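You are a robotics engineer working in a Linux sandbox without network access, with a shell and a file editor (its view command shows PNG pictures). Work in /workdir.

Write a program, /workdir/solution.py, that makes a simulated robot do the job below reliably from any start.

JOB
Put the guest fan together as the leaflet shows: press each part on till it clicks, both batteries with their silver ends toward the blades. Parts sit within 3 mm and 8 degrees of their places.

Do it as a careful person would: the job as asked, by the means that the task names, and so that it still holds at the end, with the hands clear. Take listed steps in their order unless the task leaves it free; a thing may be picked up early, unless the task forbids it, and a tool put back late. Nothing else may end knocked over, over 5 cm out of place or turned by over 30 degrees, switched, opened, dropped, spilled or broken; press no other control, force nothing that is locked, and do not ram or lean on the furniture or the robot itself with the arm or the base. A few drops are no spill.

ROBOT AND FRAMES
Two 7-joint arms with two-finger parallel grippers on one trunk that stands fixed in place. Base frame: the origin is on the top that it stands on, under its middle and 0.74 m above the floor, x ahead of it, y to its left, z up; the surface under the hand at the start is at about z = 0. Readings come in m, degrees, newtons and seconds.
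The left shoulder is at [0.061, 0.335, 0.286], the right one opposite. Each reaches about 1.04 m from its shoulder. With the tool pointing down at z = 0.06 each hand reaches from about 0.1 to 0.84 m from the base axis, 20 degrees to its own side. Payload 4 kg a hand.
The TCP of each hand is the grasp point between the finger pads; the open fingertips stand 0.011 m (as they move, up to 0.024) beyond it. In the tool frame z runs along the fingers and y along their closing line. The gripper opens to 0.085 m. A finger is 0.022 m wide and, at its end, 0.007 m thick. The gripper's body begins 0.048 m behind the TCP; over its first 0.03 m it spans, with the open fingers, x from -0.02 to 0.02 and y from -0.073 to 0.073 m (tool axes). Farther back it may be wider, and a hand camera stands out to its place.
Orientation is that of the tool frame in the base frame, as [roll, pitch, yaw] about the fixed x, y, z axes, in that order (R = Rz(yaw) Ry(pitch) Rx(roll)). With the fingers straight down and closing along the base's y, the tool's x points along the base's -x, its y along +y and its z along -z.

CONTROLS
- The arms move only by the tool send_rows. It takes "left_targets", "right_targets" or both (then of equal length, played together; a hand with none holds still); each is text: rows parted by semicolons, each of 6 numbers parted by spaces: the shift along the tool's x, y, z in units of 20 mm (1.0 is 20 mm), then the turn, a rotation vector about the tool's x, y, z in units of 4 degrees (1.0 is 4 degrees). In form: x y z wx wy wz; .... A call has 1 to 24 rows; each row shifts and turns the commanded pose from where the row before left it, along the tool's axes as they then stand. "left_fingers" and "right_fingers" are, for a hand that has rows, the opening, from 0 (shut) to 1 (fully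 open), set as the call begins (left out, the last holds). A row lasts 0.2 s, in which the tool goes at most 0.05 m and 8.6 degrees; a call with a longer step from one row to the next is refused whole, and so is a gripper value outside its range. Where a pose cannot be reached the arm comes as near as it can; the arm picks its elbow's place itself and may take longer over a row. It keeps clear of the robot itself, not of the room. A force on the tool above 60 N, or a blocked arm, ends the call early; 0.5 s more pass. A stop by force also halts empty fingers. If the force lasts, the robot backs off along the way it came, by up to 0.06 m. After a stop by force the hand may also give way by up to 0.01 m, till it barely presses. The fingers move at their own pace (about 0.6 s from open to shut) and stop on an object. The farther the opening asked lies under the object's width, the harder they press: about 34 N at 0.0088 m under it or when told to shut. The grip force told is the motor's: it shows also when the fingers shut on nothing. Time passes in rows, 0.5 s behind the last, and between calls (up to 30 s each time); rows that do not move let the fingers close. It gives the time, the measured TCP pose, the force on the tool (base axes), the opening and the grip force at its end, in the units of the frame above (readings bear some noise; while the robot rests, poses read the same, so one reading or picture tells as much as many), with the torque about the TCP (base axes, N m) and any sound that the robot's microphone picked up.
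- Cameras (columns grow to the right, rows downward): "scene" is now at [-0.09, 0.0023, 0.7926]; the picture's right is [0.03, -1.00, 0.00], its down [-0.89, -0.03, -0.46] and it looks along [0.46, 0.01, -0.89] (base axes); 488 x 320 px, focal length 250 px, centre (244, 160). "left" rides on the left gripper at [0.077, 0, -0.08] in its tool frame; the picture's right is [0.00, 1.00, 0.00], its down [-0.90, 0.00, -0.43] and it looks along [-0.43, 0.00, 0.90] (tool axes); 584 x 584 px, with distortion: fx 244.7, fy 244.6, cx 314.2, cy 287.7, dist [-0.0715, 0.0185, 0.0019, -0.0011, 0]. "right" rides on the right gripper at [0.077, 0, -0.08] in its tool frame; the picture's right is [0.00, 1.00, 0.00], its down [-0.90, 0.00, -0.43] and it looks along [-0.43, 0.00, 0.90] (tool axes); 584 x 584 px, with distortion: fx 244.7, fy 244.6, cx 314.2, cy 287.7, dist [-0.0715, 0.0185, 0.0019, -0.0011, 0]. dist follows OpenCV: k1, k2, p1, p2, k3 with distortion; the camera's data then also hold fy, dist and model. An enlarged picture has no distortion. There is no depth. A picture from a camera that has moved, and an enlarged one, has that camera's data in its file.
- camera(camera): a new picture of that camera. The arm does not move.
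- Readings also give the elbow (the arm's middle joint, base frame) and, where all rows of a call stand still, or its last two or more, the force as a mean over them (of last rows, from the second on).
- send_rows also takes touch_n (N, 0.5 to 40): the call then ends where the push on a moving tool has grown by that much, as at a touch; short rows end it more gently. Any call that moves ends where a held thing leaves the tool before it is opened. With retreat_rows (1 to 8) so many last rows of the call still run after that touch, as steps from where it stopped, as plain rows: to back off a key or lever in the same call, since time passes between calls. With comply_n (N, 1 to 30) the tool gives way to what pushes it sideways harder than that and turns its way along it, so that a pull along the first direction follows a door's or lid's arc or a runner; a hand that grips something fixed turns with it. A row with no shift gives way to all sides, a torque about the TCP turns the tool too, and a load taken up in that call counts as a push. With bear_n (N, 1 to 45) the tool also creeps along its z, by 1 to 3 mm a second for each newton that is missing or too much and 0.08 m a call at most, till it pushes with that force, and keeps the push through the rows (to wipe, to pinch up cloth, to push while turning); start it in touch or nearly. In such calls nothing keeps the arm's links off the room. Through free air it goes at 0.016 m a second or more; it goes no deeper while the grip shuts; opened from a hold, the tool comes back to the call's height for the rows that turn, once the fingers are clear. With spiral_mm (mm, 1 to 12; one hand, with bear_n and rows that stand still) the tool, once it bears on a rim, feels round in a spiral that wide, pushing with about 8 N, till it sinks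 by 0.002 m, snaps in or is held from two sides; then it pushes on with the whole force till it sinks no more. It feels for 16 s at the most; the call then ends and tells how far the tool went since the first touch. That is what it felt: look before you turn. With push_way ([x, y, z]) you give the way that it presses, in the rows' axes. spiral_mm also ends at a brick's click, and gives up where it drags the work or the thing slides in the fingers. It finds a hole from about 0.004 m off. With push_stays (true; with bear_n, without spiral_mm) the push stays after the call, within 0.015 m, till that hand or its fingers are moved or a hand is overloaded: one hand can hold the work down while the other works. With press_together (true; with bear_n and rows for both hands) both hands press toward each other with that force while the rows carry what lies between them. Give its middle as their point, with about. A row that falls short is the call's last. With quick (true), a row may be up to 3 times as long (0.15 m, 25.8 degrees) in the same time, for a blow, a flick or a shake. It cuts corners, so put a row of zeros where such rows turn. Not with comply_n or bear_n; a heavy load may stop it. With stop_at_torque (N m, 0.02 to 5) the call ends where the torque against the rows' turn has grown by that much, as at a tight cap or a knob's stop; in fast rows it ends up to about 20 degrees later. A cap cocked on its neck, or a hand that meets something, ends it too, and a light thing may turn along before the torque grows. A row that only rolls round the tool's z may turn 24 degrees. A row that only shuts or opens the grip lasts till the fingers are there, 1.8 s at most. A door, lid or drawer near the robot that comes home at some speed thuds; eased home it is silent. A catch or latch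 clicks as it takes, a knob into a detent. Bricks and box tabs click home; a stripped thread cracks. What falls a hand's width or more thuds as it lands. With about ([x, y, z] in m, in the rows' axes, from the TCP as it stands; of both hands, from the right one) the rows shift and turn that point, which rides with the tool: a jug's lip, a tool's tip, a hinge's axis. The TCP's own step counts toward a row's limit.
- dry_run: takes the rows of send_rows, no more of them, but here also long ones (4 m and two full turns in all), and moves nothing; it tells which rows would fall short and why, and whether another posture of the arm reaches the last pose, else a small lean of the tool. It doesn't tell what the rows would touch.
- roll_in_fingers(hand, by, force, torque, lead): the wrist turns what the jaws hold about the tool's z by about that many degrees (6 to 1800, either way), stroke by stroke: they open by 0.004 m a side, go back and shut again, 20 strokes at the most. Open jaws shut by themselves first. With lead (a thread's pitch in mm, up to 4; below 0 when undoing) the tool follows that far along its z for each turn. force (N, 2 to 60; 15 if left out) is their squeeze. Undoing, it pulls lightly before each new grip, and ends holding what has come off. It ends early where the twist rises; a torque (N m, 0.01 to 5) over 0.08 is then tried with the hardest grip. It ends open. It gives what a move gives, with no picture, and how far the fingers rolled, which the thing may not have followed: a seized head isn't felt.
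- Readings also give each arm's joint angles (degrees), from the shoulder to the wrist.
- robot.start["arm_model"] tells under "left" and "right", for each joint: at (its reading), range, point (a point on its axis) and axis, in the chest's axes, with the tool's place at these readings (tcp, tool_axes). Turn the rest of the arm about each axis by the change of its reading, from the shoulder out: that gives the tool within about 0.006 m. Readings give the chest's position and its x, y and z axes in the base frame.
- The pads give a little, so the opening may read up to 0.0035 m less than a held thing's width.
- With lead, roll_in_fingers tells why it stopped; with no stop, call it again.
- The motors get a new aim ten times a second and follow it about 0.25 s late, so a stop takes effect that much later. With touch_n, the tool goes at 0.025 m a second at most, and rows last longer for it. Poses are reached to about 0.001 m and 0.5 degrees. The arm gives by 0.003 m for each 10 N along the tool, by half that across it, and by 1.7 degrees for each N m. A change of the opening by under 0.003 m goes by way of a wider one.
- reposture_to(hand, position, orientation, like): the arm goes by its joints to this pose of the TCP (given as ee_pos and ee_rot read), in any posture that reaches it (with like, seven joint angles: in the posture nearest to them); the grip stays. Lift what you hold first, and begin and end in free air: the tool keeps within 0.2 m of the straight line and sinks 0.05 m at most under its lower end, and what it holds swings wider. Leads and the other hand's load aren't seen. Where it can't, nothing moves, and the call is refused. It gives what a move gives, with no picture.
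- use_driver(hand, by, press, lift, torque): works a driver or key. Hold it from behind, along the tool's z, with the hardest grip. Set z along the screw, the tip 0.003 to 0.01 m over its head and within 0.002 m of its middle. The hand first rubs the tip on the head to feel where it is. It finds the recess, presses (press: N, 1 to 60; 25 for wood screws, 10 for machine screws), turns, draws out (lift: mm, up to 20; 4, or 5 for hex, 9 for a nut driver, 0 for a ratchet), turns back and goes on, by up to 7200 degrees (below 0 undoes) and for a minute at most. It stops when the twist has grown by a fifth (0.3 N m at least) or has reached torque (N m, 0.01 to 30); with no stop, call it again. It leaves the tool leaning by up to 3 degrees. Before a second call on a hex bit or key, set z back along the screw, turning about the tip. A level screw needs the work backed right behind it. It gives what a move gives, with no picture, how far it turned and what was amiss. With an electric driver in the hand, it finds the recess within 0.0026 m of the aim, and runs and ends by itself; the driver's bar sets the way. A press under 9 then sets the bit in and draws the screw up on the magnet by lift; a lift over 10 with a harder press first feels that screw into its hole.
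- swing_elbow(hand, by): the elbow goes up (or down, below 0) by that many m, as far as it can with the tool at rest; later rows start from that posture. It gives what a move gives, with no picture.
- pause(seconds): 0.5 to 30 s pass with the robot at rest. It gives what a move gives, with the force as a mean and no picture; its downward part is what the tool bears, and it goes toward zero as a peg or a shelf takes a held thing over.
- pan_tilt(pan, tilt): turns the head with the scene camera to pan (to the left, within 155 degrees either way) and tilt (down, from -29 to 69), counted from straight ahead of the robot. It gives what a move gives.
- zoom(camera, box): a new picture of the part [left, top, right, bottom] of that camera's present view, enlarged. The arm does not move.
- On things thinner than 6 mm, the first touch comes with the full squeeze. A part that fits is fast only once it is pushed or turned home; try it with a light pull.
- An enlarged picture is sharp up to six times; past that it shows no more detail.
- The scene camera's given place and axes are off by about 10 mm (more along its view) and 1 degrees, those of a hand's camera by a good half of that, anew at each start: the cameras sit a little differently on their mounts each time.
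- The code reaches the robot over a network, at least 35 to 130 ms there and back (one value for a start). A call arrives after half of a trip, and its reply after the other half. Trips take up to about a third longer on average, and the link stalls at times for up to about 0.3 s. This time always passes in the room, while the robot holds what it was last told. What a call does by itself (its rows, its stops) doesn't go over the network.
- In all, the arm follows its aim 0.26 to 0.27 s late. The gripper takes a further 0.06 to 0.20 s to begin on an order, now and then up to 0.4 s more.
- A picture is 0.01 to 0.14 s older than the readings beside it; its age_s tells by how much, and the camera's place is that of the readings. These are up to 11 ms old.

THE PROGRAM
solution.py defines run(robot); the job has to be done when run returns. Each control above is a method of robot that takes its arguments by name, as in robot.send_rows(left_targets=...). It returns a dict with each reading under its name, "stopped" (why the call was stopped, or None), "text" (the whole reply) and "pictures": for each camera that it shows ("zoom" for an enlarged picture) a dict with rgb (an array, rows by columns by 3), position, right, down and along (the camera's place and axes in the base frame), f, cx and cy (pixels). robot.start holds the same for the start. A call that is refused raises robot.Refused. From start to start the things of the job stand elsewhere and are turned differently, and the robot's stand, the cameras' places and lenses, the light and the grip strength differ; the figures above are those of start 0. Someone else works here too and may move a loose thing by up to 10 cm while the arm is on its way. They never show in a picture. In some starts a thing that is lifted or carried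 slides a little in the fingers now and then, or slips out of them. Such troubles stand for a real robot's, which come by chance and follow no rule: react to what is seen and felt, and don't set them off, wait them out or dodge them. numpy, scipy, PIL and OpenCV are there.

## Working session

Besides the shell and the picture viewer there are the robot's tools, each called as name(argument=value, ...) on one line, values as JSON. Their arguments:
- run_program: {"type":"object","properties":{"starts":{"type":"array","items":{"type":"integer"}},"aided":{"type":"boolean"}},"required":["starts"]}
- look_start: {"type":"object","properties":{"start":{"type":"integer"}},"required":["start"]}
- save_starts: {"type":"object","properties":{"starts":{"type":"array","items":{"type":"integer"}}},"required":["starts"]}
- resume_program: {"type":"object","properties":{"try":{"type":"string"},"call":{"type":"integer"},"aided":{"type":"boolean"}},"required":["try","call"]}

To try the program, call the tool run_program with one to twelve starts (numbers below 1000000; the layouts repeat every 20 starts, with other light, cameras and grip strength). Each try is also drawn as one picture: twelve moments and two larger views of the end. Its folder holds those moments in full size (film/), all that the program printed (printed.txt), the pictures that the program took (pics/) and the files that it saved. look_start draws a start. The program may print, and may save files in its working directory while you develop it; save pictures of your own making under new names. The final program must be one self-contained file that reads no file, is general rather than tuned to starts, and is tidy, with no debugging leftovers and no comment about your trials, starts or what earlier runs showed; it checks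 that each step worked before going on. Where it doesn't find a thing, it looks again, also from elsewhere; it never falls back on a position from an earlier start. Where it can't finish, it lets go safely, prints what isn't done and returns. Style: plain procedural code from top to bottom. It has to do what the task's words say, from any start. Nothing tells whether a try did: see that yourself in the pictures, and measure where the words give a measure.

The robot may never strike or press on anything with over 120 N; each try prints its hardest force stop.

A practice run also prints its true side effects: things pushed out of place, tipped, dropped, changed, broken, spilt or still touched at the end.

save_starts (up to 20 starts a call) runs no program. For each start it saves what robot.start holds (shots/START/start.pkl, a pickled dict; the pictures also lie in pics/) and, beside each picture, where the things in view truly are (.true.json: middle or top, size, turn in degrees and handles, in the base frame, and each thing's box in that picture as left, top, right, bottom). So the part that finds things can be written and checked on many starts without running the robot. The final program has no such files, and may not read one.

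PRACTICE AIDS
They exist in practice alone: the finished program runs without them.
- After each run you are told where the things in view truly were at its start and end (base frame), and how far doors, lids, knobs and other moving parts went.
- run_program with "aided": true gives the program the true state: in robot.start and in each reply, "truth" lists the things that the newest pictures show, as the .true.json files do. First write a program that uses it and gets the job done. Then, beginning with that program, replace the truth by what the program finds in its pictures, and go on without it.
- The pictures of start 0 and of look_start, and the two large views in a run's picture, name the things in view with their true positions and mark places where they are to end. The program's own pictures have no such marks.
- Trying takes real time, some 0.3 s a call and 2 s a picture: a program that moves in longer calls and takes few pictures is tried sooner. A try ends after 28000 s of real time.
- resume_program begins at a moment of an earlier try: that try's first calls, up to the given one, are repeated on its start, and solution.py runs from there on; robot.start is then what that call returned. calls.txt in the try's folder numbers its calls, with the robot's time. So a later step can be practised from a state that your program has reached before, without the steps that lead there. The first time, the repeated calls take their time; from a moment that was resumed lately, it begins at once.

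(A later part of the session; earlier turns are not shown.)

```bash
cd /workdir && cat src/p2.py src/p3.py
```

```text
# ---------------------------------------------------------------- pictures

def project(picture, points):
    """Pixels of points in the base frame."""
    d = points - picture["position"]
    depth = np.maximum(d @ picture["along"], 1e-3)
    x, y = d @ picture["right"] / depth, d @ picture["down"] / depth
    if "dist" in picture:
        k1, k2, p1, p2, k3 = picture["dist"]
        r2 = np.minimum(x * x + y * y, 4.0)
        g = 1 + k1 * r2 + k2 * r2 ** 2 + k3 * r2 ** 3
        x, y = x * g + 2 * p1 * x * y + p2 * (r2 + 2 * x * x), y * g + p1 * (r2 + 2 * y * y) + 2 * p2 * x * y
    return np.stack([picture["cx"] + picture["f"] * x, picture["cy"] + picture.get("fy", picture["f"]) * y], -1)


def camera_axes(picture):
    return np.c_[picture["right"], picture["down"], picture["along"]]


def with_pose(picture, position, axes):
    return dict(picture, position=position, right=axes[:, 0], down=axes[:, 1], along=axes[:, 2])


def corrected(picture, mount):
    """The picture with its camera shifted and turned by the error of its mount."""
    axes = camera_axes(picture)
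    return with_pose(picture, picture["position"] + axes @ mount[:3], axes @ Rotation.from_rotvec(mount[3:6]).as_matrix())


def enlarge(camera, view, points):
    """An enlarged picture of that camera that holds these points."""
    height, width = view["rgb"].shape[:2]
    pixels = project(view, points)
    low, high = pixels.min(0), pixels.max(0)
    half = np.clip((high - low) / 2, 8, [width / 2, height / 2])
    middle = np.clip((low + high) / 2, half, [width, height] - half)
    box = [int(round(v)) for v in np.r_[middle - half, middle + half]]
    return call("zoom", camera=camera, box=box)["pictures"]["zoom"]


def ray_to_plane(picture, pixel, height):
    """The point at this height that a pixel of an enlarged picture shows."""
    ray = camera_axes(picture) @ [(pixel[0] - picture["cx"]) / picture["f"], (pixel[1] - picture["cy"]) / picture["f"], 1]
    return picture["position"] + ray * (height - picture["position"][2]) / ray[2]


def hand_view(hand):
    """The hand's camera as it stands now, without taking a picture."""
    start = state["robot"].start
    view = start["pictures"][hand]
    at_start = np.array(start[hand + "_ee_pos"]), Rotation.from_euler("xyz", start[hand + "_ee_rot"], degrees=True).as_matrix()
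    view = with_pose(view, *chain(chain(measured(hand), inverse(at_start)), (view["position"], camera_axes(view))))
    return corrected(view, state["mounts"].get(hand, np.zeros(6)))


def close_up(hand, points, margin):
    """An enlarged picture by the hand's camera of these points and of a margin round them."""
    around = np.concatenate([points + margin * towards(angle) for angle in range(0, 360, 45)])
    picture = corrected(enlarge(hand, hand_view(hand), around), state["mounts"].get(hand, np.zeros(6)))
    return dict(picture, tool=measured(hand), opening=reading(hand, "gripper_width"))


# ---------------------------------------------------------------- shapes

def circle(radius, height, count=48):
    angles = np.arange(count) * 2 * np.pi / count
    return np.c_[radius * np.cos(angles), radius * np.sin(angles), np.full(count, float(height))]


def lathe(*profile, count=48):
    """The corners of a round solid with this outline of (radius, height)."""
    return np.concatenate([circle(radius, height, count) for radius, height in profile])


def slab(x0, x1, half_width, height, radius):
    """The corners of a level rectangle that is rounded by radius."""
    centres = [(x1 - radius, half_width - radius), (x0 + radius, half_width - radius),
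               (x0 + radius, radius - half_width), (x1 - radius, radius - half_width)]
    return np.array([[x, y, height] + radius * towards(90 * i + angle)
                     for i, (x, y) in enumerate(centres) for angle in (0, 22.5, 45, 67.5, 90)])


def along_edges(starts, ends, spacing):
    """Points along these edges, their directions and the number of each one's edge."""
    lengths = np.linalg.norm(ends - starts, axis=1)
    counts = np.maximum(1, np.round(lengths / spacing)).astype(int)
    edge = np.repeat(np.arange(len(starts)), counts)
    share = (np.arange(len(edge)) - np.repeat(np.cumsum(counts) - counts, counts) + 0.5) / counts[edge]
    return starts[edge] + share[:, None] * (ends - starts)[edge], ((ends - starts) / lengths[:, None])[edge], edge


def outline(corners, spacing=2.0):
    """Points in m along a closed outline given in mm."""
    return along_edges(corners, np.roll(corners, -1, axis=0), spacing)[0] / 1000


def shape(solids, lines=(), spacing=1.0):
    """The edges of convex solids and of closed lines drawn on them, all given in mm."""
    rows, planes = [], []
    for corners in solids:
        hull = ConvexHull(corners)
        planes.append(np.unique(hull.equations.round(6), axis=0) * [1, 1, 1, 0.001])
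        face, side = np.nonzero(hull.neighbors > np.arange(len(hull.neighbors))[:, None])
        one, other = hull.equations[face, :3], hull.equations[hull.neighbors[face, side], :3]
        bend = (one * other).sum(1)
        bent = bend < 0.99999
        points, ways, edge = along_edges(corners[hull.simplices[face, (side + 1) % 3]][bent],
                                         corners[hull.simplices[face, (side + 2) % 3]][bent], spacing)
        rows.append(np.c_[points / 1000, ways, one[bent][edge], other[bent][edge], bend[bent][edge] < 0.88])
    for corners in lines:
        points, ways, _ = along_edges(corners, np.roll(corners, -1, axis=0), spacing)
        rows.append(np.c_[points / 1000, ways, np.tile([0, 0, 1, 0, 0, 1, 1], (len(points), 1))])
    rows = np.concatenate(rows)
    return dict(points=rows[:, :3], ways=rows[:, 3:6], faces=rows[:, 6:12].reshape(-1, 2, 3), sharp=rows[:, 12] > 0, planes=planes)


def joined(*pieces):
    """One shape from pairs of a shape and the place of its foot."""
    whole = {key: np.concatenate([piece[key] for piece, _ in pieces]) for key in ("ways", "faces", "sharp")}
    whole["points"] = np.concatenate([piece["points"] + foot for piece, foot in pieces])
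    whole["planes"] = [np.c_[planes[:, :3], planes[:, 3] - planes[:, :3] @ foot] for piece, foot in pieces for planes in piece["planes"]]
    return whole


def rounded(radius, low, high, fillet):
    """The outline of a cylinder with rounded edges."""
    corner = [(radius - fillet + fillet * np.sin(a), fillet - fillet * np.cos(a)) for a in np.radians([0, 22.5, 45, 67.5, 90])]
    return [(r, low + h) for r, h in corner] + [(r, high - h) for r, h in corner]


def block(x0, x1, y0, y1, z0, z1):
    return np.array([[x, y, z] for x in (x0, x1) for y in (y0, y1) for z in (z0, z1)], float)


def bar(x, half_length, half_width, height):
    return np.array([[x + a * half_length, b * half_width, height] for a, b in ((-1, -1), (1, -1), (1, 1), (-1, 1))], float)


def lying(corners):
    """A round solid of a battery's thickness, laid along x."""
    return corners[:, [2, 1, 0]] + [0, 0, 7]


def blade(angle):
    half = [(11, 5.8), (31.4, 11.6), (35.5, 11.5), (40.3, 8), (43.3, 3.5), (44, 0.1)]
    corners = [(x, side * y, 5 + 0.255 * side * y - depth) for x, y in half for side in (1, -1) for depth in (0, 1.2)]
    return np.array(corners) @ turn("z", angle).T


def handle():
    layers = [(3, 0), (0.9, 0.9), (0, 3), (0, 9), (0.23, 10.15), (0.88, 11.12), (1.85, 11.77), (3, 12)]
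    return np.concatenate([slab(45, 196.9 - inset, 14.7 - inset, height, 4 - inset) for inset, height in layers])


def cross_mark(middle):
    arm = np.array([[3.55, -1.2, 0], [3.55, 1.2, 0], [1.2, 1.2, 0]])
    return np.concatenate([arm @ turn("z", angle).T for angle in (0, 90, 180, 270)]) + middle * 1000


SHAPES = {
    "motor": shape([lathe(*rounded(11.95, 0, 17.9, 1.1)), lathe((1.95, 17.9), (1.95, 28.3), (1, 30))], [circle(11, 18.1)], 0.8),
    "rotor": shape([lathe((12, 0), (12, 16.1), (11.35, 16.9)), lathe((2.9, 16.9), (2.9, 21), (1.6, 22))]
                   + [blade(angle) for angle in range(0, 360, 72)], spacing=1.5),
    "rotor cap": shape([lathe((10.5, 0), (10.5, 9.05), (8.5, 11.1))]),
    "guard": shape([lathe((56, 0), (56, 13), (53.1, 16.1)), lathe((17.5, 16.1), (17.5, 31.4), (16.8, 32.5))], [circle(49, 16.3)], 2.5),
    "battery": shape([lying(lathe((6.6, -23.7), (7, -23.3), (7, -10.2))), lying(lathe((7, -10.2), (7, 24.7), (6.5, 25.2))),
                      lying(lathe((2.55, -25.2), (2.55, -23.7), count=16))]),
    "cover": shape([block(-61.85, 61.85, -14.45, 14.45, 12.3, 17.1)] + [block(-61.85, 61.85, 11.5 * side, 14.45 * side, 0, 12.3) for side in (1, -1)],
                   [bar(x, 0.8, 9, 17.7) for x in range(-12, 13, 4)], 1.2),
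    "switch cap": shape([lathe((7, 0), (7, 10.1), (4.7, 12.1))], spacing=0.7),
    "body": shape([lathe((52.05, 0), (52.05, 24.5), (51, 26.1)), handle(), lathe((2.75, 12), (2.75, 17.5), (1.8, 18.7), count=16) + [64, 0, 0]]
                  + [block(x - 2.6, x + 2.6, -5, 5, 12, 23.5) for x in (77.55, 134.55, 191.55)]
                  + [block(x - 2.9, x + 2.9, 7.4 * side, 10.3 * side, 12, 19.7) for x in (88.9, 123.2, 145.9, 180.2) for side in (1, -1)],
                  [circle(49, 26.3)] + [cross_mark(middle) for middle in CROSSES]
                  + [bar(x, 3, 0.95, 12.3) for x in (123.8, 180.8)], 1.6),
}
TRAY_SHAPE = shape([], [slab(-140, 140, 120, 10, 12), slab(-132, 132, 112, 8, 8)], 5.0)
LEAFLET_CORNERS = np.array([[np.tan(np.radians(LEAFLET_LEAN)) * z, y, z] for y, z in
                            ((-LEAFLET_HALF_WIDTH, 0), (LEAFLET_HALF_WIDTH, 0), (LEAFLET_HALF_WIDTH, LEAFLET_TOP), (-LEAFLET_HALF_WIDTH, LEAFLET_TOP))])
LEAFLET_SHAPE = shape([], [LEAFLET_CORNERS * 1000], 5.0)
# Points along the upper edges of each thing, for keeping the fingers off it.
FOOTPRINTS = {"motor": outline(circle(12, 18)), "rotor": outline(circle(44, 8)), "rotor cap": outline(circle(10.5, 11)),
              "guard": outline(circle(56, 16)), "battery": outline(slab(-25, 25, 7, 12, 1)),
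              "cover": outline(slab(-62, 62, 14.5, 18, 1)), "switch cap": outline(circle(7, 12)),
              "body": np.r_[outline(circle(52, 26)), outline(slab(52, 197, 14.5, 18, 1))],
              "tray": np.r_[outline(slab(-140, 140, 120, 12, 1)), outline(slab(-135, 135, 115, 12, 1))]}


def fan_shape(step):
    """The body with the parts on it that change its outline, as it is before this step."""
    fitted = [(SHAPES[kind], np.array([along, 0, height])) for kind, along, height in STEPS[3:step]]
    return joined((SHAPES["body"], np.zeros(3)), *fitted)


def finger_planes(opening):
    """The convex solids of the two fingers and of the gripper's body, in the tool frame, with a little to spare."""
    tip, inner = 1000 * fingertip(opening) + 0.6, 500 * opening - 0.3
    pad = [(12, inner, tip), (12, inner + 9, tip), (13, inner, tip - 40), (13, inner + 20, tip - 40), (12, inner + 17, tip - 8)]
    link = [(15, inner + 2, tip - 36), (15, inner + 30, tip - 30), (21, 10, -60), (21, 75, -60)]
    solids = [[(s * x, side * y, z) for x, y, z in piece for s in (1, -1)] for piece in (pad, link) for side in (1, -1)]
    solids.append([(x, y, z) for x in (-38, 38) for y in (-45, 45) for z in (-47, -120)])
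    return [ConvexHull(np.array(solid) / 1000).equations for solid in solids]


def behind(eye, points, solids):
    """Which points are hidden from the eye by these convex solids."""
    hidden = np.zeros(len(points), bool)
    for planes in solids:
        at_eye, at_point = planes[:, :3] @ eye + planes[:, 3] + 1e-4, points @ planes[:, :3].T + planes[:, 3] + 1e-4
        crossing = at_eye / np.where(abs(at_eye - at_point) < 1e-12, 1e-12, at_eye - at_point)
        enter = np.where(at_point < at_eye, crossing, 0).max(1)
        leave = np.where(at_point < at_eye, 1, np.where(at_eye > 0, -1, crossing)).min(1)
        hidden |= np.maximum(enter, 0) < np.minimum(leave, 1)
    return hidden


def contour(picture, model, pose):
    """The points of a shape at which the picture should show an edge, their pixels and the normals there."""
    eye = placed(inverse(pose), picture["position"])
    facing = (model["faces"] * (eye - model["points"])[:, None]).sum(2) > 0
    shown = np.flatnonzero((facing[:, 0] != facing[:, 1]) | facing[:, 0] & model["sharp"])
    shown = shown[~behind(eye, model["points"][shown], model["planes"])]
    for frame, solids in picture.get("in_front", []):
        shown = shown[~behind(placed(inverse(frame), picture["position"]), placed(chain(inverse(frame), pose), model["points"][shown]), solids)]
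    points = model["points"][shown]
    pixels = project(picture, placed(pose, points))
    ways = project(picture, placed(pose, points + 1e-4 * model["ways"][shown])) - pixels
    normals = ways[:, ::-1] * [1, -1] / np.maximum(np.linalg.norm(ways, axis=1), 1e-9)[:, None]
    inside = (pixels > 3).all(1) & (pixels < np.array(picture["rgb"].shape[1::-1]) - 4).all(1)
    return points[inside], pixels[inside], normals[inside]


# ---------------------------------------------------------------- fitting shapes to pictures

def pixels_per_metre(picture, point):
    return picture["f"] / ((point - picture["position"]) @ picture["along"])


def resampled(picture, point, size):
    """The picture with pixels of at least this size at that point, and with the tensor of its colour gradients."""
    factor = min(1.0, round(1 / (size * pixels_per_metre(picture, point)), 1)) or 0.1
    cache = picture.setdefault("cache", {})
    if factor not in cache:
        rgb = cv2.resize(picture["rgb"].astype(np.float32), None, fx=factor, fy=factor, interpolation=cv2.INTER_AREA)
        shade = cv2.GaussianBlur(np.log(rgb + 12), (0, 0), 0.9)
        gx, gy = (cv2.Sobel(shade, cv2.CV_32F, *order, scale=1 / 8) for order in ((1, 0), (0, 1)))
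        tensor = np.stack([(gx * gx - gy * gy).sum(2), 2 * (gx * gy).sum(2)], -1)
        grain = np.sqrt(np.percentile((gx * gx + gy * gy).sum(2)[rgb.max(2) > 0], 35))
        cache[factor] = dict(rgb=rgb, tensor=tensor, faint=2.5 * grain + 0.006, f=picture["f"] * factor, fy=picture["f"] * factor,
                             cx=(picture["cx"] + 0.5) * factor - 0.5, cy=(picture["cy"] + 0.5) * factor - 0.5)
    return dict(picture, **cache[factor])


def edge_strength(picture, tensor, normals):
    """From 0 to 1: how clear an edge with these normals is where the gradients' tensor has these values."""
    nx, ny = normals[..., 0], normals[..., 1]
    across = np.sqrt(np.maximum(tensor[..., 0] * (nx * nx - ny * ny) + tensor[..., 1] * 2 * nx * ny, 0))
    return across / (across + picture["faint"])


def search(picture, model, pose, reach, turns=(0,), size=0.0005):
    """How well a shape at best lies on edges, within reach on the table and with one of these turns, and its pose there."""
    middle = placed(pose, model["points"].mean(0))
    picture = resampled(picture, middle, size)
    trials = [(middle + turn("z", angle) @ (pose[0] - middle), turn("z", angle) @ pose[1]) for angle in turns]
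    trials = [(trial,) + contour(picture, model, trial)[1:] for trial in trials]
    everywhere = np.round(np.concatenate([pixels for _, pixels, _ in trials])).astype(int)
    if not len(everywhere):
        return 0.0, pose
    radius = int(np.ceil(reach * pixels_per_metre(picture, middle)))
    low, high = everywhere.min(0), everywhere.max(0) + 2 * radius + 1
    tensor = np.pad(picture["tensor"], ((radius, radius), (radius, radius), (0, 0)))[low[1]:high[1], low[0]:high[0]]
    maps = [edge_strength(picture, tensor, towards(angle).astype(np.float32)) for angle in range(0, 180, 15)]
    best = (0.0, pose)
    for trial, pixels, normals in trials:
        total = np.zeros((2 * radius + 1, 2 * radius + 1), np.float32)
        bins = np.round(np.degrees(np.arctan2(normals[:, 1], normals[:, 0])) / 15).astype(int) % 12
        for (column, row), k in zip(np.round(pixels).astype(int) - low, bins):
            total += maps[k][row:row + 2 * radius + 1, column:column + 2 * radius + 1]
        row, column = np.unravel_index(total.argmax(), total.shape)
        score = float(total.max()) / max(len(pixels), 20)
        if score > best[0]:
            moved = ray_to_plane(picture, project(picture, middle) + [column - radius, row - radius], middle[2])
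            best = (score, (trial[0] + moved - middle, trial[1]))
    return best


def nearest_edges(picture, pixels, normals, window):
    """For each pixel the offset along its normal to the best edge near by, and how clear that edge is."""
    offsets = np.arange(-window - 0.5, window + 0.75, 0.5)
    samples = (pixels[:, None] + normals[:, None] * offsets[None, :, None]).astype(np.float32)
    tensor = cv2.remap(picture["tensor"], samples[..., 0], samples[..., 1], cv2.INTER_CUBIC)
    strength = edge_strength(picture, tensor, normals[:, None])
    left, here, right = strength[:, :-2], strength[:, 1:-1], strength[:, 2:]
    peaks = here * ((here >= left) & (here > right))
    best = (peaks * (1 - 0.4 * (offsets[1:-1] / window) ** 2)).argmax(1)
    left, here, right, peaks = (a[np.arange(len(best)), best] for a in (left, here, right, peaks))
    return offsets[1:-1][best] + np.clip(0.25 * (right - left) / np.maximum(2 * here - left - right, 1e-6), -0.25, 0.25), peaks


def displaced(pose, change, frame=None):
    """The pose shifted and turned (in radians) along and about the axes of a frame, or else its own."""
    frame = pose if frame is None else frame
    return chain(chain(frame, (change[:3], Rotation.from_rotvec(change[3:]).as_matrix())), chain(inverse(frame), pose))


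def refine(pictures, model, pose, freedom, frame=None, size=0.00018):
    """Draw a shape onto the edges of these pictures. Returns its pose and, for each picture, how well it agrees.

    freedom: how far the pose may be off along and about the axes of the frame, in m and degrees.
    """
    spread = np.array(freedom, float) * [1, 1, 1, np.pi / 180, np.pi / 180, np.pi / 180]
    change = np.zeros(6)
    for coarseness, window in ((2, 4), (2, 2.5), (1, 4), (1, 2.5), (1, 2)):
        now, rows, misses, weights, agreement = displaced(pose, change, frame), [], [], [], []
        for picture in pictures:
            picture = resampled(picture, pose[0], size * coarseness)
            points, pixels, normals = contour(picture, model, now)
            if len(points) < 12:
                agreement.append(0.0)
                continue
            offsets, clarity = nearest_edges(picture, pixels, normals, window)
            nudged = [project(picture, placed(displaced(pose, change + 1e-5 * axis, frame), points)) for axis in np.eye(6)]
            rows.append(np.stack([((other - pixels) * normals).sum(1) / 1e-5 for other in nudged], 1) * spread)
            misses.append(offsets)
            weights.append(clarity ** 2)
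            agreement.append(float(np.mean(np.clip(2.5 * clarity - 0.6, 0, 1) * np.exp(-(offsets / 1.5) ** 2))))
        if not rows:
            break
        rows, misses, weights = np.concatenate(rows), np.concatenate(misses), np.concatenate(weights)
        so_far, step = change / np.maximum(spread, 1e-12), np.zeros(6)
        for _ in range(6):
            weighted = rows.T * 0.15 * weights / (1 + ((misses - rows @ step) / (0.35 * window)) ** 2) ** 2
            step = np.linalg.solve(weighted @ rows + np.eye(6), weighted @ misses - so_far)
        change = change + step * spread
    return displaced(pose, change, frame), agreement


def locate(pictures, model, guess, reach, swing, freedom):
    """Find a shape within reach of a guess and within swing of its turn. Returns its agreements and its pose."""
    extent = np.linalg.norm(model["points"] - model["points"].mean(0), axis=1).max()
    pose = guess
    for size in (0.001, 0.0004):
        step = 1.5 * np.degrees(size / extent)
        count = int(np.ceil(swing / step))
        pose = search(pictures[-1], model, pose, reach, np.arange(-count, count + 1) * step, size)[1]
        reach, swing = min(reach, 0.004), min(swing, step)
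    pose, agreement = refine(pictures, model, pose, freedom)
    return agreement, pose
```

```bash
cd /workdir && cat src/p3a.py src/p3c.py src/p3b.py
```

```text
# ---------------------------------------------------------------- finding things on the table

def from_above(pictures, xs, ys):
    """Pictures from one place, joined into one that looks straight down on this part of the table, a pixel to a millimetre."""
    eye = pictures[0]["position"]
    x, y = np.meshgrid(np.arange(xs[1], xs[0], -0.001), np.arange(ys[1], ys[0], -0.001), indexing="ij")
    points = np.stack([x, y, np.zeros_like(x)], -1)
    rgb, depth = np.zeros(points.shape, np.uint8), np.zeros(x.shape, np.float32)
    for picture in pictures:
        pixels = project(picture, points).astype(np.float32)
        inside = np.minimum(pixels, np.array(picture["rgb"].shape[1::-1], np.float32) - 1 - pixels).min(2)
        rgb[inside > depth] = cv2.remap(picture["rgb"], pixels, None, cv2.INTER_LINEAR)[inside > depth]
        depth = np.maximum(depth, inside)
    view = dict(rgb=rgb, f=1000 * eye[2], cx=1000 * (ys[1] - eye[1]), cy=1000 * (xs[1] - eye[0]), in_front=pictures[0].get("in_front", []))
    return with_pose(view, eye, np.array([[0, -1.0, 0], [-1.0, 0, 0], [0, 0, -1.0]]))


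def disc(radius):
    return cv2.getStructuringElement(cv2.MORPH_ELLIPSE, (2 * radius + 1, 2 * radius + 1))


def paint_out(picture, mask, points, margin=2):
    """Clear the part of a mask that these points span in the picture."""
    hull = cv2.convexHull(np.round(project(picture, points)).astype(np.int32))
    cv2.fillConvexPoly(mask, hull, 0)
    cv2.polylines(mask, [hull], True, 0, 2 * margin + 1)


def colour_masks(picture):
    """Where the picture has the colours of the fan's parts and of the trays, judged against the table's."""
    shade = np.log(cv2.GaussianBlur(picture["rgb"].astype(np.float32), (0, 0), 0.8) + 3)
    tones = np.stack([shade[..., 0] - shade[..., 1], shade[..., 2] - shade[..., 1], shade[..., 1]], -1)
    valid = cv2.erode((picture["rgb"].max(2) > 0).astype(np.uint8), disc(3))
    sample = tones[valid > 0][::23]
    red, blue, light = np.moveaxis(tones - np.median(sample[sample[:, 2] > np.percentile(sample[:, 2], 45)], axis=0), -1, 0)
    lit = light > -1.6
    masks = dict(teal=lit & (red < -0.35), orange=lit & (red > 0.5) & (blue < -0.3), blue=(light > -2) & (blue > 0.55) & (red < -0.1),
                 beige=(blue < np.interp(light, [0.0, 0.2], [-0.1, -0.045])) & (abs(red - 0.02) < 0.075) & (light > -0.3),
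                 dark=(blue > 0.06) & (light < -0.25))
    return dict({name: mask.astype(np.uint8) for name, mask in masks.items()}, free=valid, light=light, red=red, blueness=blue)


def peaks(picture, values, least, apart, count, height):
    """The places, at this height, of the highest values."""
    values, places = values.astype(np.float32), []
    for _ in range(count):
        _, top, _, pixel = cv2.minMaxLoc(values)
        if top < least:
            break
        places.append(ray_to_plane(picture, pixel, height) * [1, 1, 0])
        cv2.circle(values, pixel, apart, -1e3, -1)
    return places


def share(mask, radius):
    """For each pixel, how much of a disc round it the mask fills."""
    return cv2.filter2D(mask.astype(np.float32), -1, disc(radius) / disc(radius).sum(), borderType=cv2.BORDER_CONSTANT)


def sampled(picture, values, points):
    column, row = np.round(project(picture, points)).astype(int).T
    return values[np.clip(row, 0, values.shape[0] - 1), np.clip(column, 0, values.shape[1] - 1)]


def best_heading(picture, mask, place, points, turns):
    """The turn at which these points, set at that place, lie most on the mask."""
    scores = [sampled(picture, mask, placed((place, turn("z", angle)), points)).mean() for angle in turns]
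    return turns[int(np.argmax(np.convolve(np.tile(scores, 3), np.hanning(7), "same")[len(turns):2 * len(turns)]))]


def fitted(picture, model, place, yaw, reach, turns=(0,)):
    """How well a shape agrees with a picture from above near this place, and its pose there."""
    pose = search(picture, model, (place + floor_at(place) * UP, turn("z", yaw)), reach, turns, 0.001)[1]
    pose, agreement = refine([picture], model, pose, [0.002, 0.002, 0, 0, 0, 3 * (len(turns) > 1)])
    return agreement[0], pose


def floor_at(place):
    trays = [thing["pose"] for thing in state["things"] if thing["kind"] == "tray"]
    return TRAY_FLOOR * any((abs(placed(inverse(tray), place)[:2]) < TRAY_HALF).all() for tray in trays)


def silver_end_first(picture, pose):
    """A battery's pose with its x pointing from the silver end to the blue one."""
    rgb = np.log(picture["rgb"] + 5.0)
    ends = [placed(pose, [[side * x, y, 0.013] for x in (0.015, 0.018, 0.021) for y in (-0.002, 0, 0.002)]) for side in (1, -1)]
    ahead, back = (np.median(sampled(picture, rgb[..., 2] - rgb[..., 0], end)) for end in ends)
    return pose if ahead > back else spun(pose, 180)


def find_leaflet(picture):
    pose = (np.array([0.52, 0.0, 0.0]), np.eye(3))
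    for reach, turns, size in ((0.2, range(-12, 13, 3), 0.005), (0.03, range(-4, 5), 0.002)):
        score, pose = search(picture, LEAFLET_SHAPE, pose, reach, turns, size)
    return score, pose


def find_trays(picture, masks):
    found = []
    for place in peaks(picture, cv2.blur((masks["dark"] & masks["free"]).astype(np.float32), (201, 201)), 0.4, 260, 3, 0.0):
        pose = search(picture, TRAY_SHAPE, (place, np.eye(3)), 0.07, range(-90, 90, 3), 0.005)[1]
        found.append(search(picture, TRAY_SHAPE, pose, 0.01, np.arange(-3, 3.1, 0.5), 0.002))
    return found


def find_fan(picture, masks):
    """The likely poses of the fan's body with what is on it by now, each with its agreement."""
    spine = np.array([[x, y, 0.015] for x in np.arange(0.06, 0.195, 0.005) for y in (-0.011, 0, 0.011)])
    mask = (masks["beige"] | masks["blue"]) & masks["free"]
    found = []
    for place in peaks(picture, share(masks["beige"] & masks["free"], 54), 0.25, 70, 4, 0.02):
        yaw = best_heading(picture, mask, place, spine, range(0, 360, 3))
        found.append(fitted(picture, fan_shape(state["step"]), place, yaw, 0.03, range(-12, 13, 2)))
    return found


def find_parts(picture, masks, kind):
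    """The likely poses of a loose part of this kind, each with its agreement."""
    model, free = SHAPES[kind], masks["free"]
    if kind == "rotor":
        return [fitted(picture, model, place, 0, 0.015, range(0, 72, 4)) for place in peaks(picture, share(masks["teal"] & free, 44), 0.2, 70, 2, 0.008)]
    if kind == "switch cap":
        spots = share(masks["orange"] & free, 7) - share(masks["orange"], 16)
        return [fitted(picture, model, place, 0, 0.006) for place in peaks(picture, spots, 0.3, 15, 3, 0.012)]
    if kind == "guard":
        return [fitted(picture, model, place, 0, 0.025) for place in peaks(picture, share(masks["beige"] & free, 56), 0.35, 70, 3, 0.02)]
    if kind == "cover":
        core = cv2.erode(masks["beige"] & free, disc(9))
        line = np.array([[x, 0, 0.02] for x in np.arange(-0.05, 0.051, 0.004)])
        return [fitted(picture, model, place, best_heading(picture, core, place, line, range(0, 180, 3)), 0.025, range(-8, 9, 2))
                for place in peaks(picture, cv2.GaussianBlur(core.astype(np.float32), (0, 0), 25), 0.04, 60, 3, 0.02)]
    if kind == "battery":
        found = []
        for place in peaks(picture, cv2.GaussianBlur((masks["blue"] & free).astype(np.float32), (0, 0), 7), 0.3, 13, 5, 0.012):
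            pose = silver_end_first(picture, fitted(picture, model, place, 0, 0.012, range(0, 180, 6))[1])
            found.append(fitted(picture, model, pose[0] * [1, 1, 0], heading(pose[1][:, 0]), 0.004, (-3, 0, 3)))
        return found
    fine = resampled(picture, np.zeros(3), 0.001)
    rim = np.zeros(free.shape, np.float32)
    for angle in range(0, 180, 15):
        way = towards(angle).astype(np.float32)
        strength = cv2.dilate(edge_strength(fine, fine["tensor"], way), disc(2))
        for side in (1, -1):
            rim += np.roll(strength, np.round(side * 12 * way[:2]).astype(int), (1, 0)) / 24
    return [fitted(picture, model, place, 0, 0.008) for place in peaks(picture, rim * (share(free, 12) > 0.7), 0.4, 18, 8, 0.012)]


# ---------------------------------------------------------------- measuring from close by

def tilt_of(pose):
    return float(np.degrees(np.arccos(np.clip(pose[1][2, 2], -1, 1))))


def measure_part(kind, guess, pictures, reach):
    """A loose part's pose, within reach of the guess. It may stand on the table or on a tray, or lean on a rim."""
    model, swing = SHAPES[kind], {"rotor": 5, "battery": 8, "cover": 4}.get(kind, 0) * (1.0 if len(pictures) == 1 else 0.3)
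    level = turn("z", heading(guess[1][:, 0]))
    fits = []
    for height in (0.0, TRAY_FLOOR):
        start = (ray_to_plane(pictures[0], project(pictures[0], guess[0]), height), level)
        fits.append(locate(pictures, model, start, reach, swing, [0.002, 0.002, 0.0003, 0, 0, swing / 2]))
    agreement, pose = max(fits, key=lambda fit: sum(fit[0]))
    leaning = [guess] if tilt_of(guess) > 1 else []
    if kind in ("cover", "battery", "rotor", "guard") and len(pictures) == 1:
        leaning += [(np.r_[pose[0][:2], 0.007], pose[1] @ turn(axis, angle)) for axis in "xy"[kind == "battery":] for angle in (-8, 8)]
    for start in leaning:
        fit = locate(pictures, model, start, 0.006, swing / 3, [0.002, 0.002, 0.003, 4 * (kind != "battery"), 4, swing / 2])
        if np.mean(fit[0]) > np.mean(agreement) + 0.025 and tilt_of(fit[1]) > 2.5:
            agreement, pose = fit
    log_fit(kind, agreement[-1], pose)
    if agreement[-1] < 0.42:
        raise Trouble("the %s is not where it was" % kind)
    if kind == "battery" and silver_end_first(pictures[-1], pose)[1][:, 0] @ pose[1][:, 0] < 0:
        raise Trouble("the battery lies the other way round")
    return pose


# ---------------------------------------------------------------- calibrating the hands' cameras

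def red_crosses(picture, expected):
    """The pixels of the two red crosses in the battery bay, or None."""
    rgb = cv2.GaussianBlur(picture["rgb"].astype(np.float32), (0, 0), 0.8) + 2
    redness = np.log(rgb[..., 0] / rgb[..., 1])
    count, labels, stats, middles = cv2.connectedComponentsWithStats((redness - np.median(redness) > 0.5).astype(np.uint8))
    scale = picture["f"] / ((expected.mean(0) - picture["position"]) @ picture["along"])
    spots = []
    for i in range(1, count):
        red, green, blue = np.median(rgb[labels == i], axis=0)
        if 0.5 < stats[i, cv2.CC_STAT_AREA] / scale ** 2 / 28e-6 < 1.7 and blue > 0.6 * green:
            spots.append(middles[i])
    span = np.diff(project(picture, expected), axis=0)[0]
    pairs = [(np.linalg.norm(b - a - span), np.array([a, b])) for a in spots for b in spots]
    miss, pair = min(pairs, key=lambda pair: pair[0], default=(np.inf, None))
    return pair if miss < 0.25 * np.linalg.norm(span) else None


def calibrate(hand):
    """Find how the hand's camera really sits, from views of the red crosses from several sides."""
    crosses = placed(state["body"], CROSSES)
    optical_axis = unit(np.array([-0.43, 0, 0.9]))
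    views = []
    # turn from the easiest yaw, lean, where the crosses lie across and up the picture, distance
    for spin, lean, across, up, distance in [(0, 10, 0, 0, 0.24), (0, 10, 0.06, 0.04, 0.19), (0, 10, -0.06, 0.04, 0.19),
                                             (70, 20, 0, 0.02, 0.19), (70, 5, 0.03, 0, 0.24), (0, 22, 0, 0.06, 0.23),
                                             (-70, 5, -0.03, 0, 0.24), (-70, 20, 0, 0.02, 0.19)]:
        choices = []
        for give in (0, 20, -20, 40, -40):
            for bow in (0, -10, 10):
                R = tool_axes(heading(crosses.mean(0) - SHOULDER[hand]) + 180 + spin + give, lean + bow)
                pose = (crosses.mean(0) - R @ (np.array([0.077 + up, across, -0.08]) + distance * optical_axis), R)
                choices.append((strain(hand, pose) + abs(give) / 20 + abs(bow) / 10, pose))
        cost, pose = min(choices, key=lambda choice: choice[0])
        if cost > 8:
            continue
        travel(hand, raised(pose, max(0.0, 0.095 - pose[0][2])), opening=FULL_OPENING, rest=1)
        picture = close_up(hand, crosses, 0.02 if views else 0.045)
        pixels = red_crosses(picture, crosses)
        log("cal", picture, hand=hand, pixels=pixels)
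        if pixels is not None:
            if not views:
                crosses = np.array([ray_to_plane(picture, pixel, CROSSES[0, 2]) for pixel in pixels])
            views.append((picture, pixels))
    if len(views) < 5:
        raise Trouble("the %s hand does not see the marks on the fan" % hand)

    def misses(x):
        body = (np.array([x[6], x[7], 0.0]), turn("z", np.degrees(x[8])))
        seen = [(project(corrected(picture, x), placed(body, CROSSES)) - pixels) / picture["f"] * 0.2 for picture, pixels in views]
        return np.r_[np.ravel(seen) / 0.0001, x[:3] / 0.007, x[3:6] / 0.012]

    yaw = heading(crosses[1] - crosses[0])
    head = crosses[0] - turn("z", yaw) @ CROSSES[0]
    solved = least_squares(misses, np.r_[np.zeros(6), head[:2], np.radians(yaw)], x_scale=1e-3, loss="soft_l1")
    if len(views) < 8 or np.sort(abs(solved.fun))[-3] > 3: note("cal", hand, len(views), (solved.x[:6] * 1e3).round(1), "res", np.sort(abs(solved.fun[:-6]))[[len(views) * 2, -3, -1]].round(1))
    if np.sort(abs(solved.fun))[-3] > 5:
        raise Trouble("the views of the %s hand do not agree" % hand)
    state["mounts"][hand] = solved.x[:6]
    state["body"] = (np.array([solved.x[6], solved.x[7], 0.0]), turn("z", np.degrees(solved.x[8])))
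```

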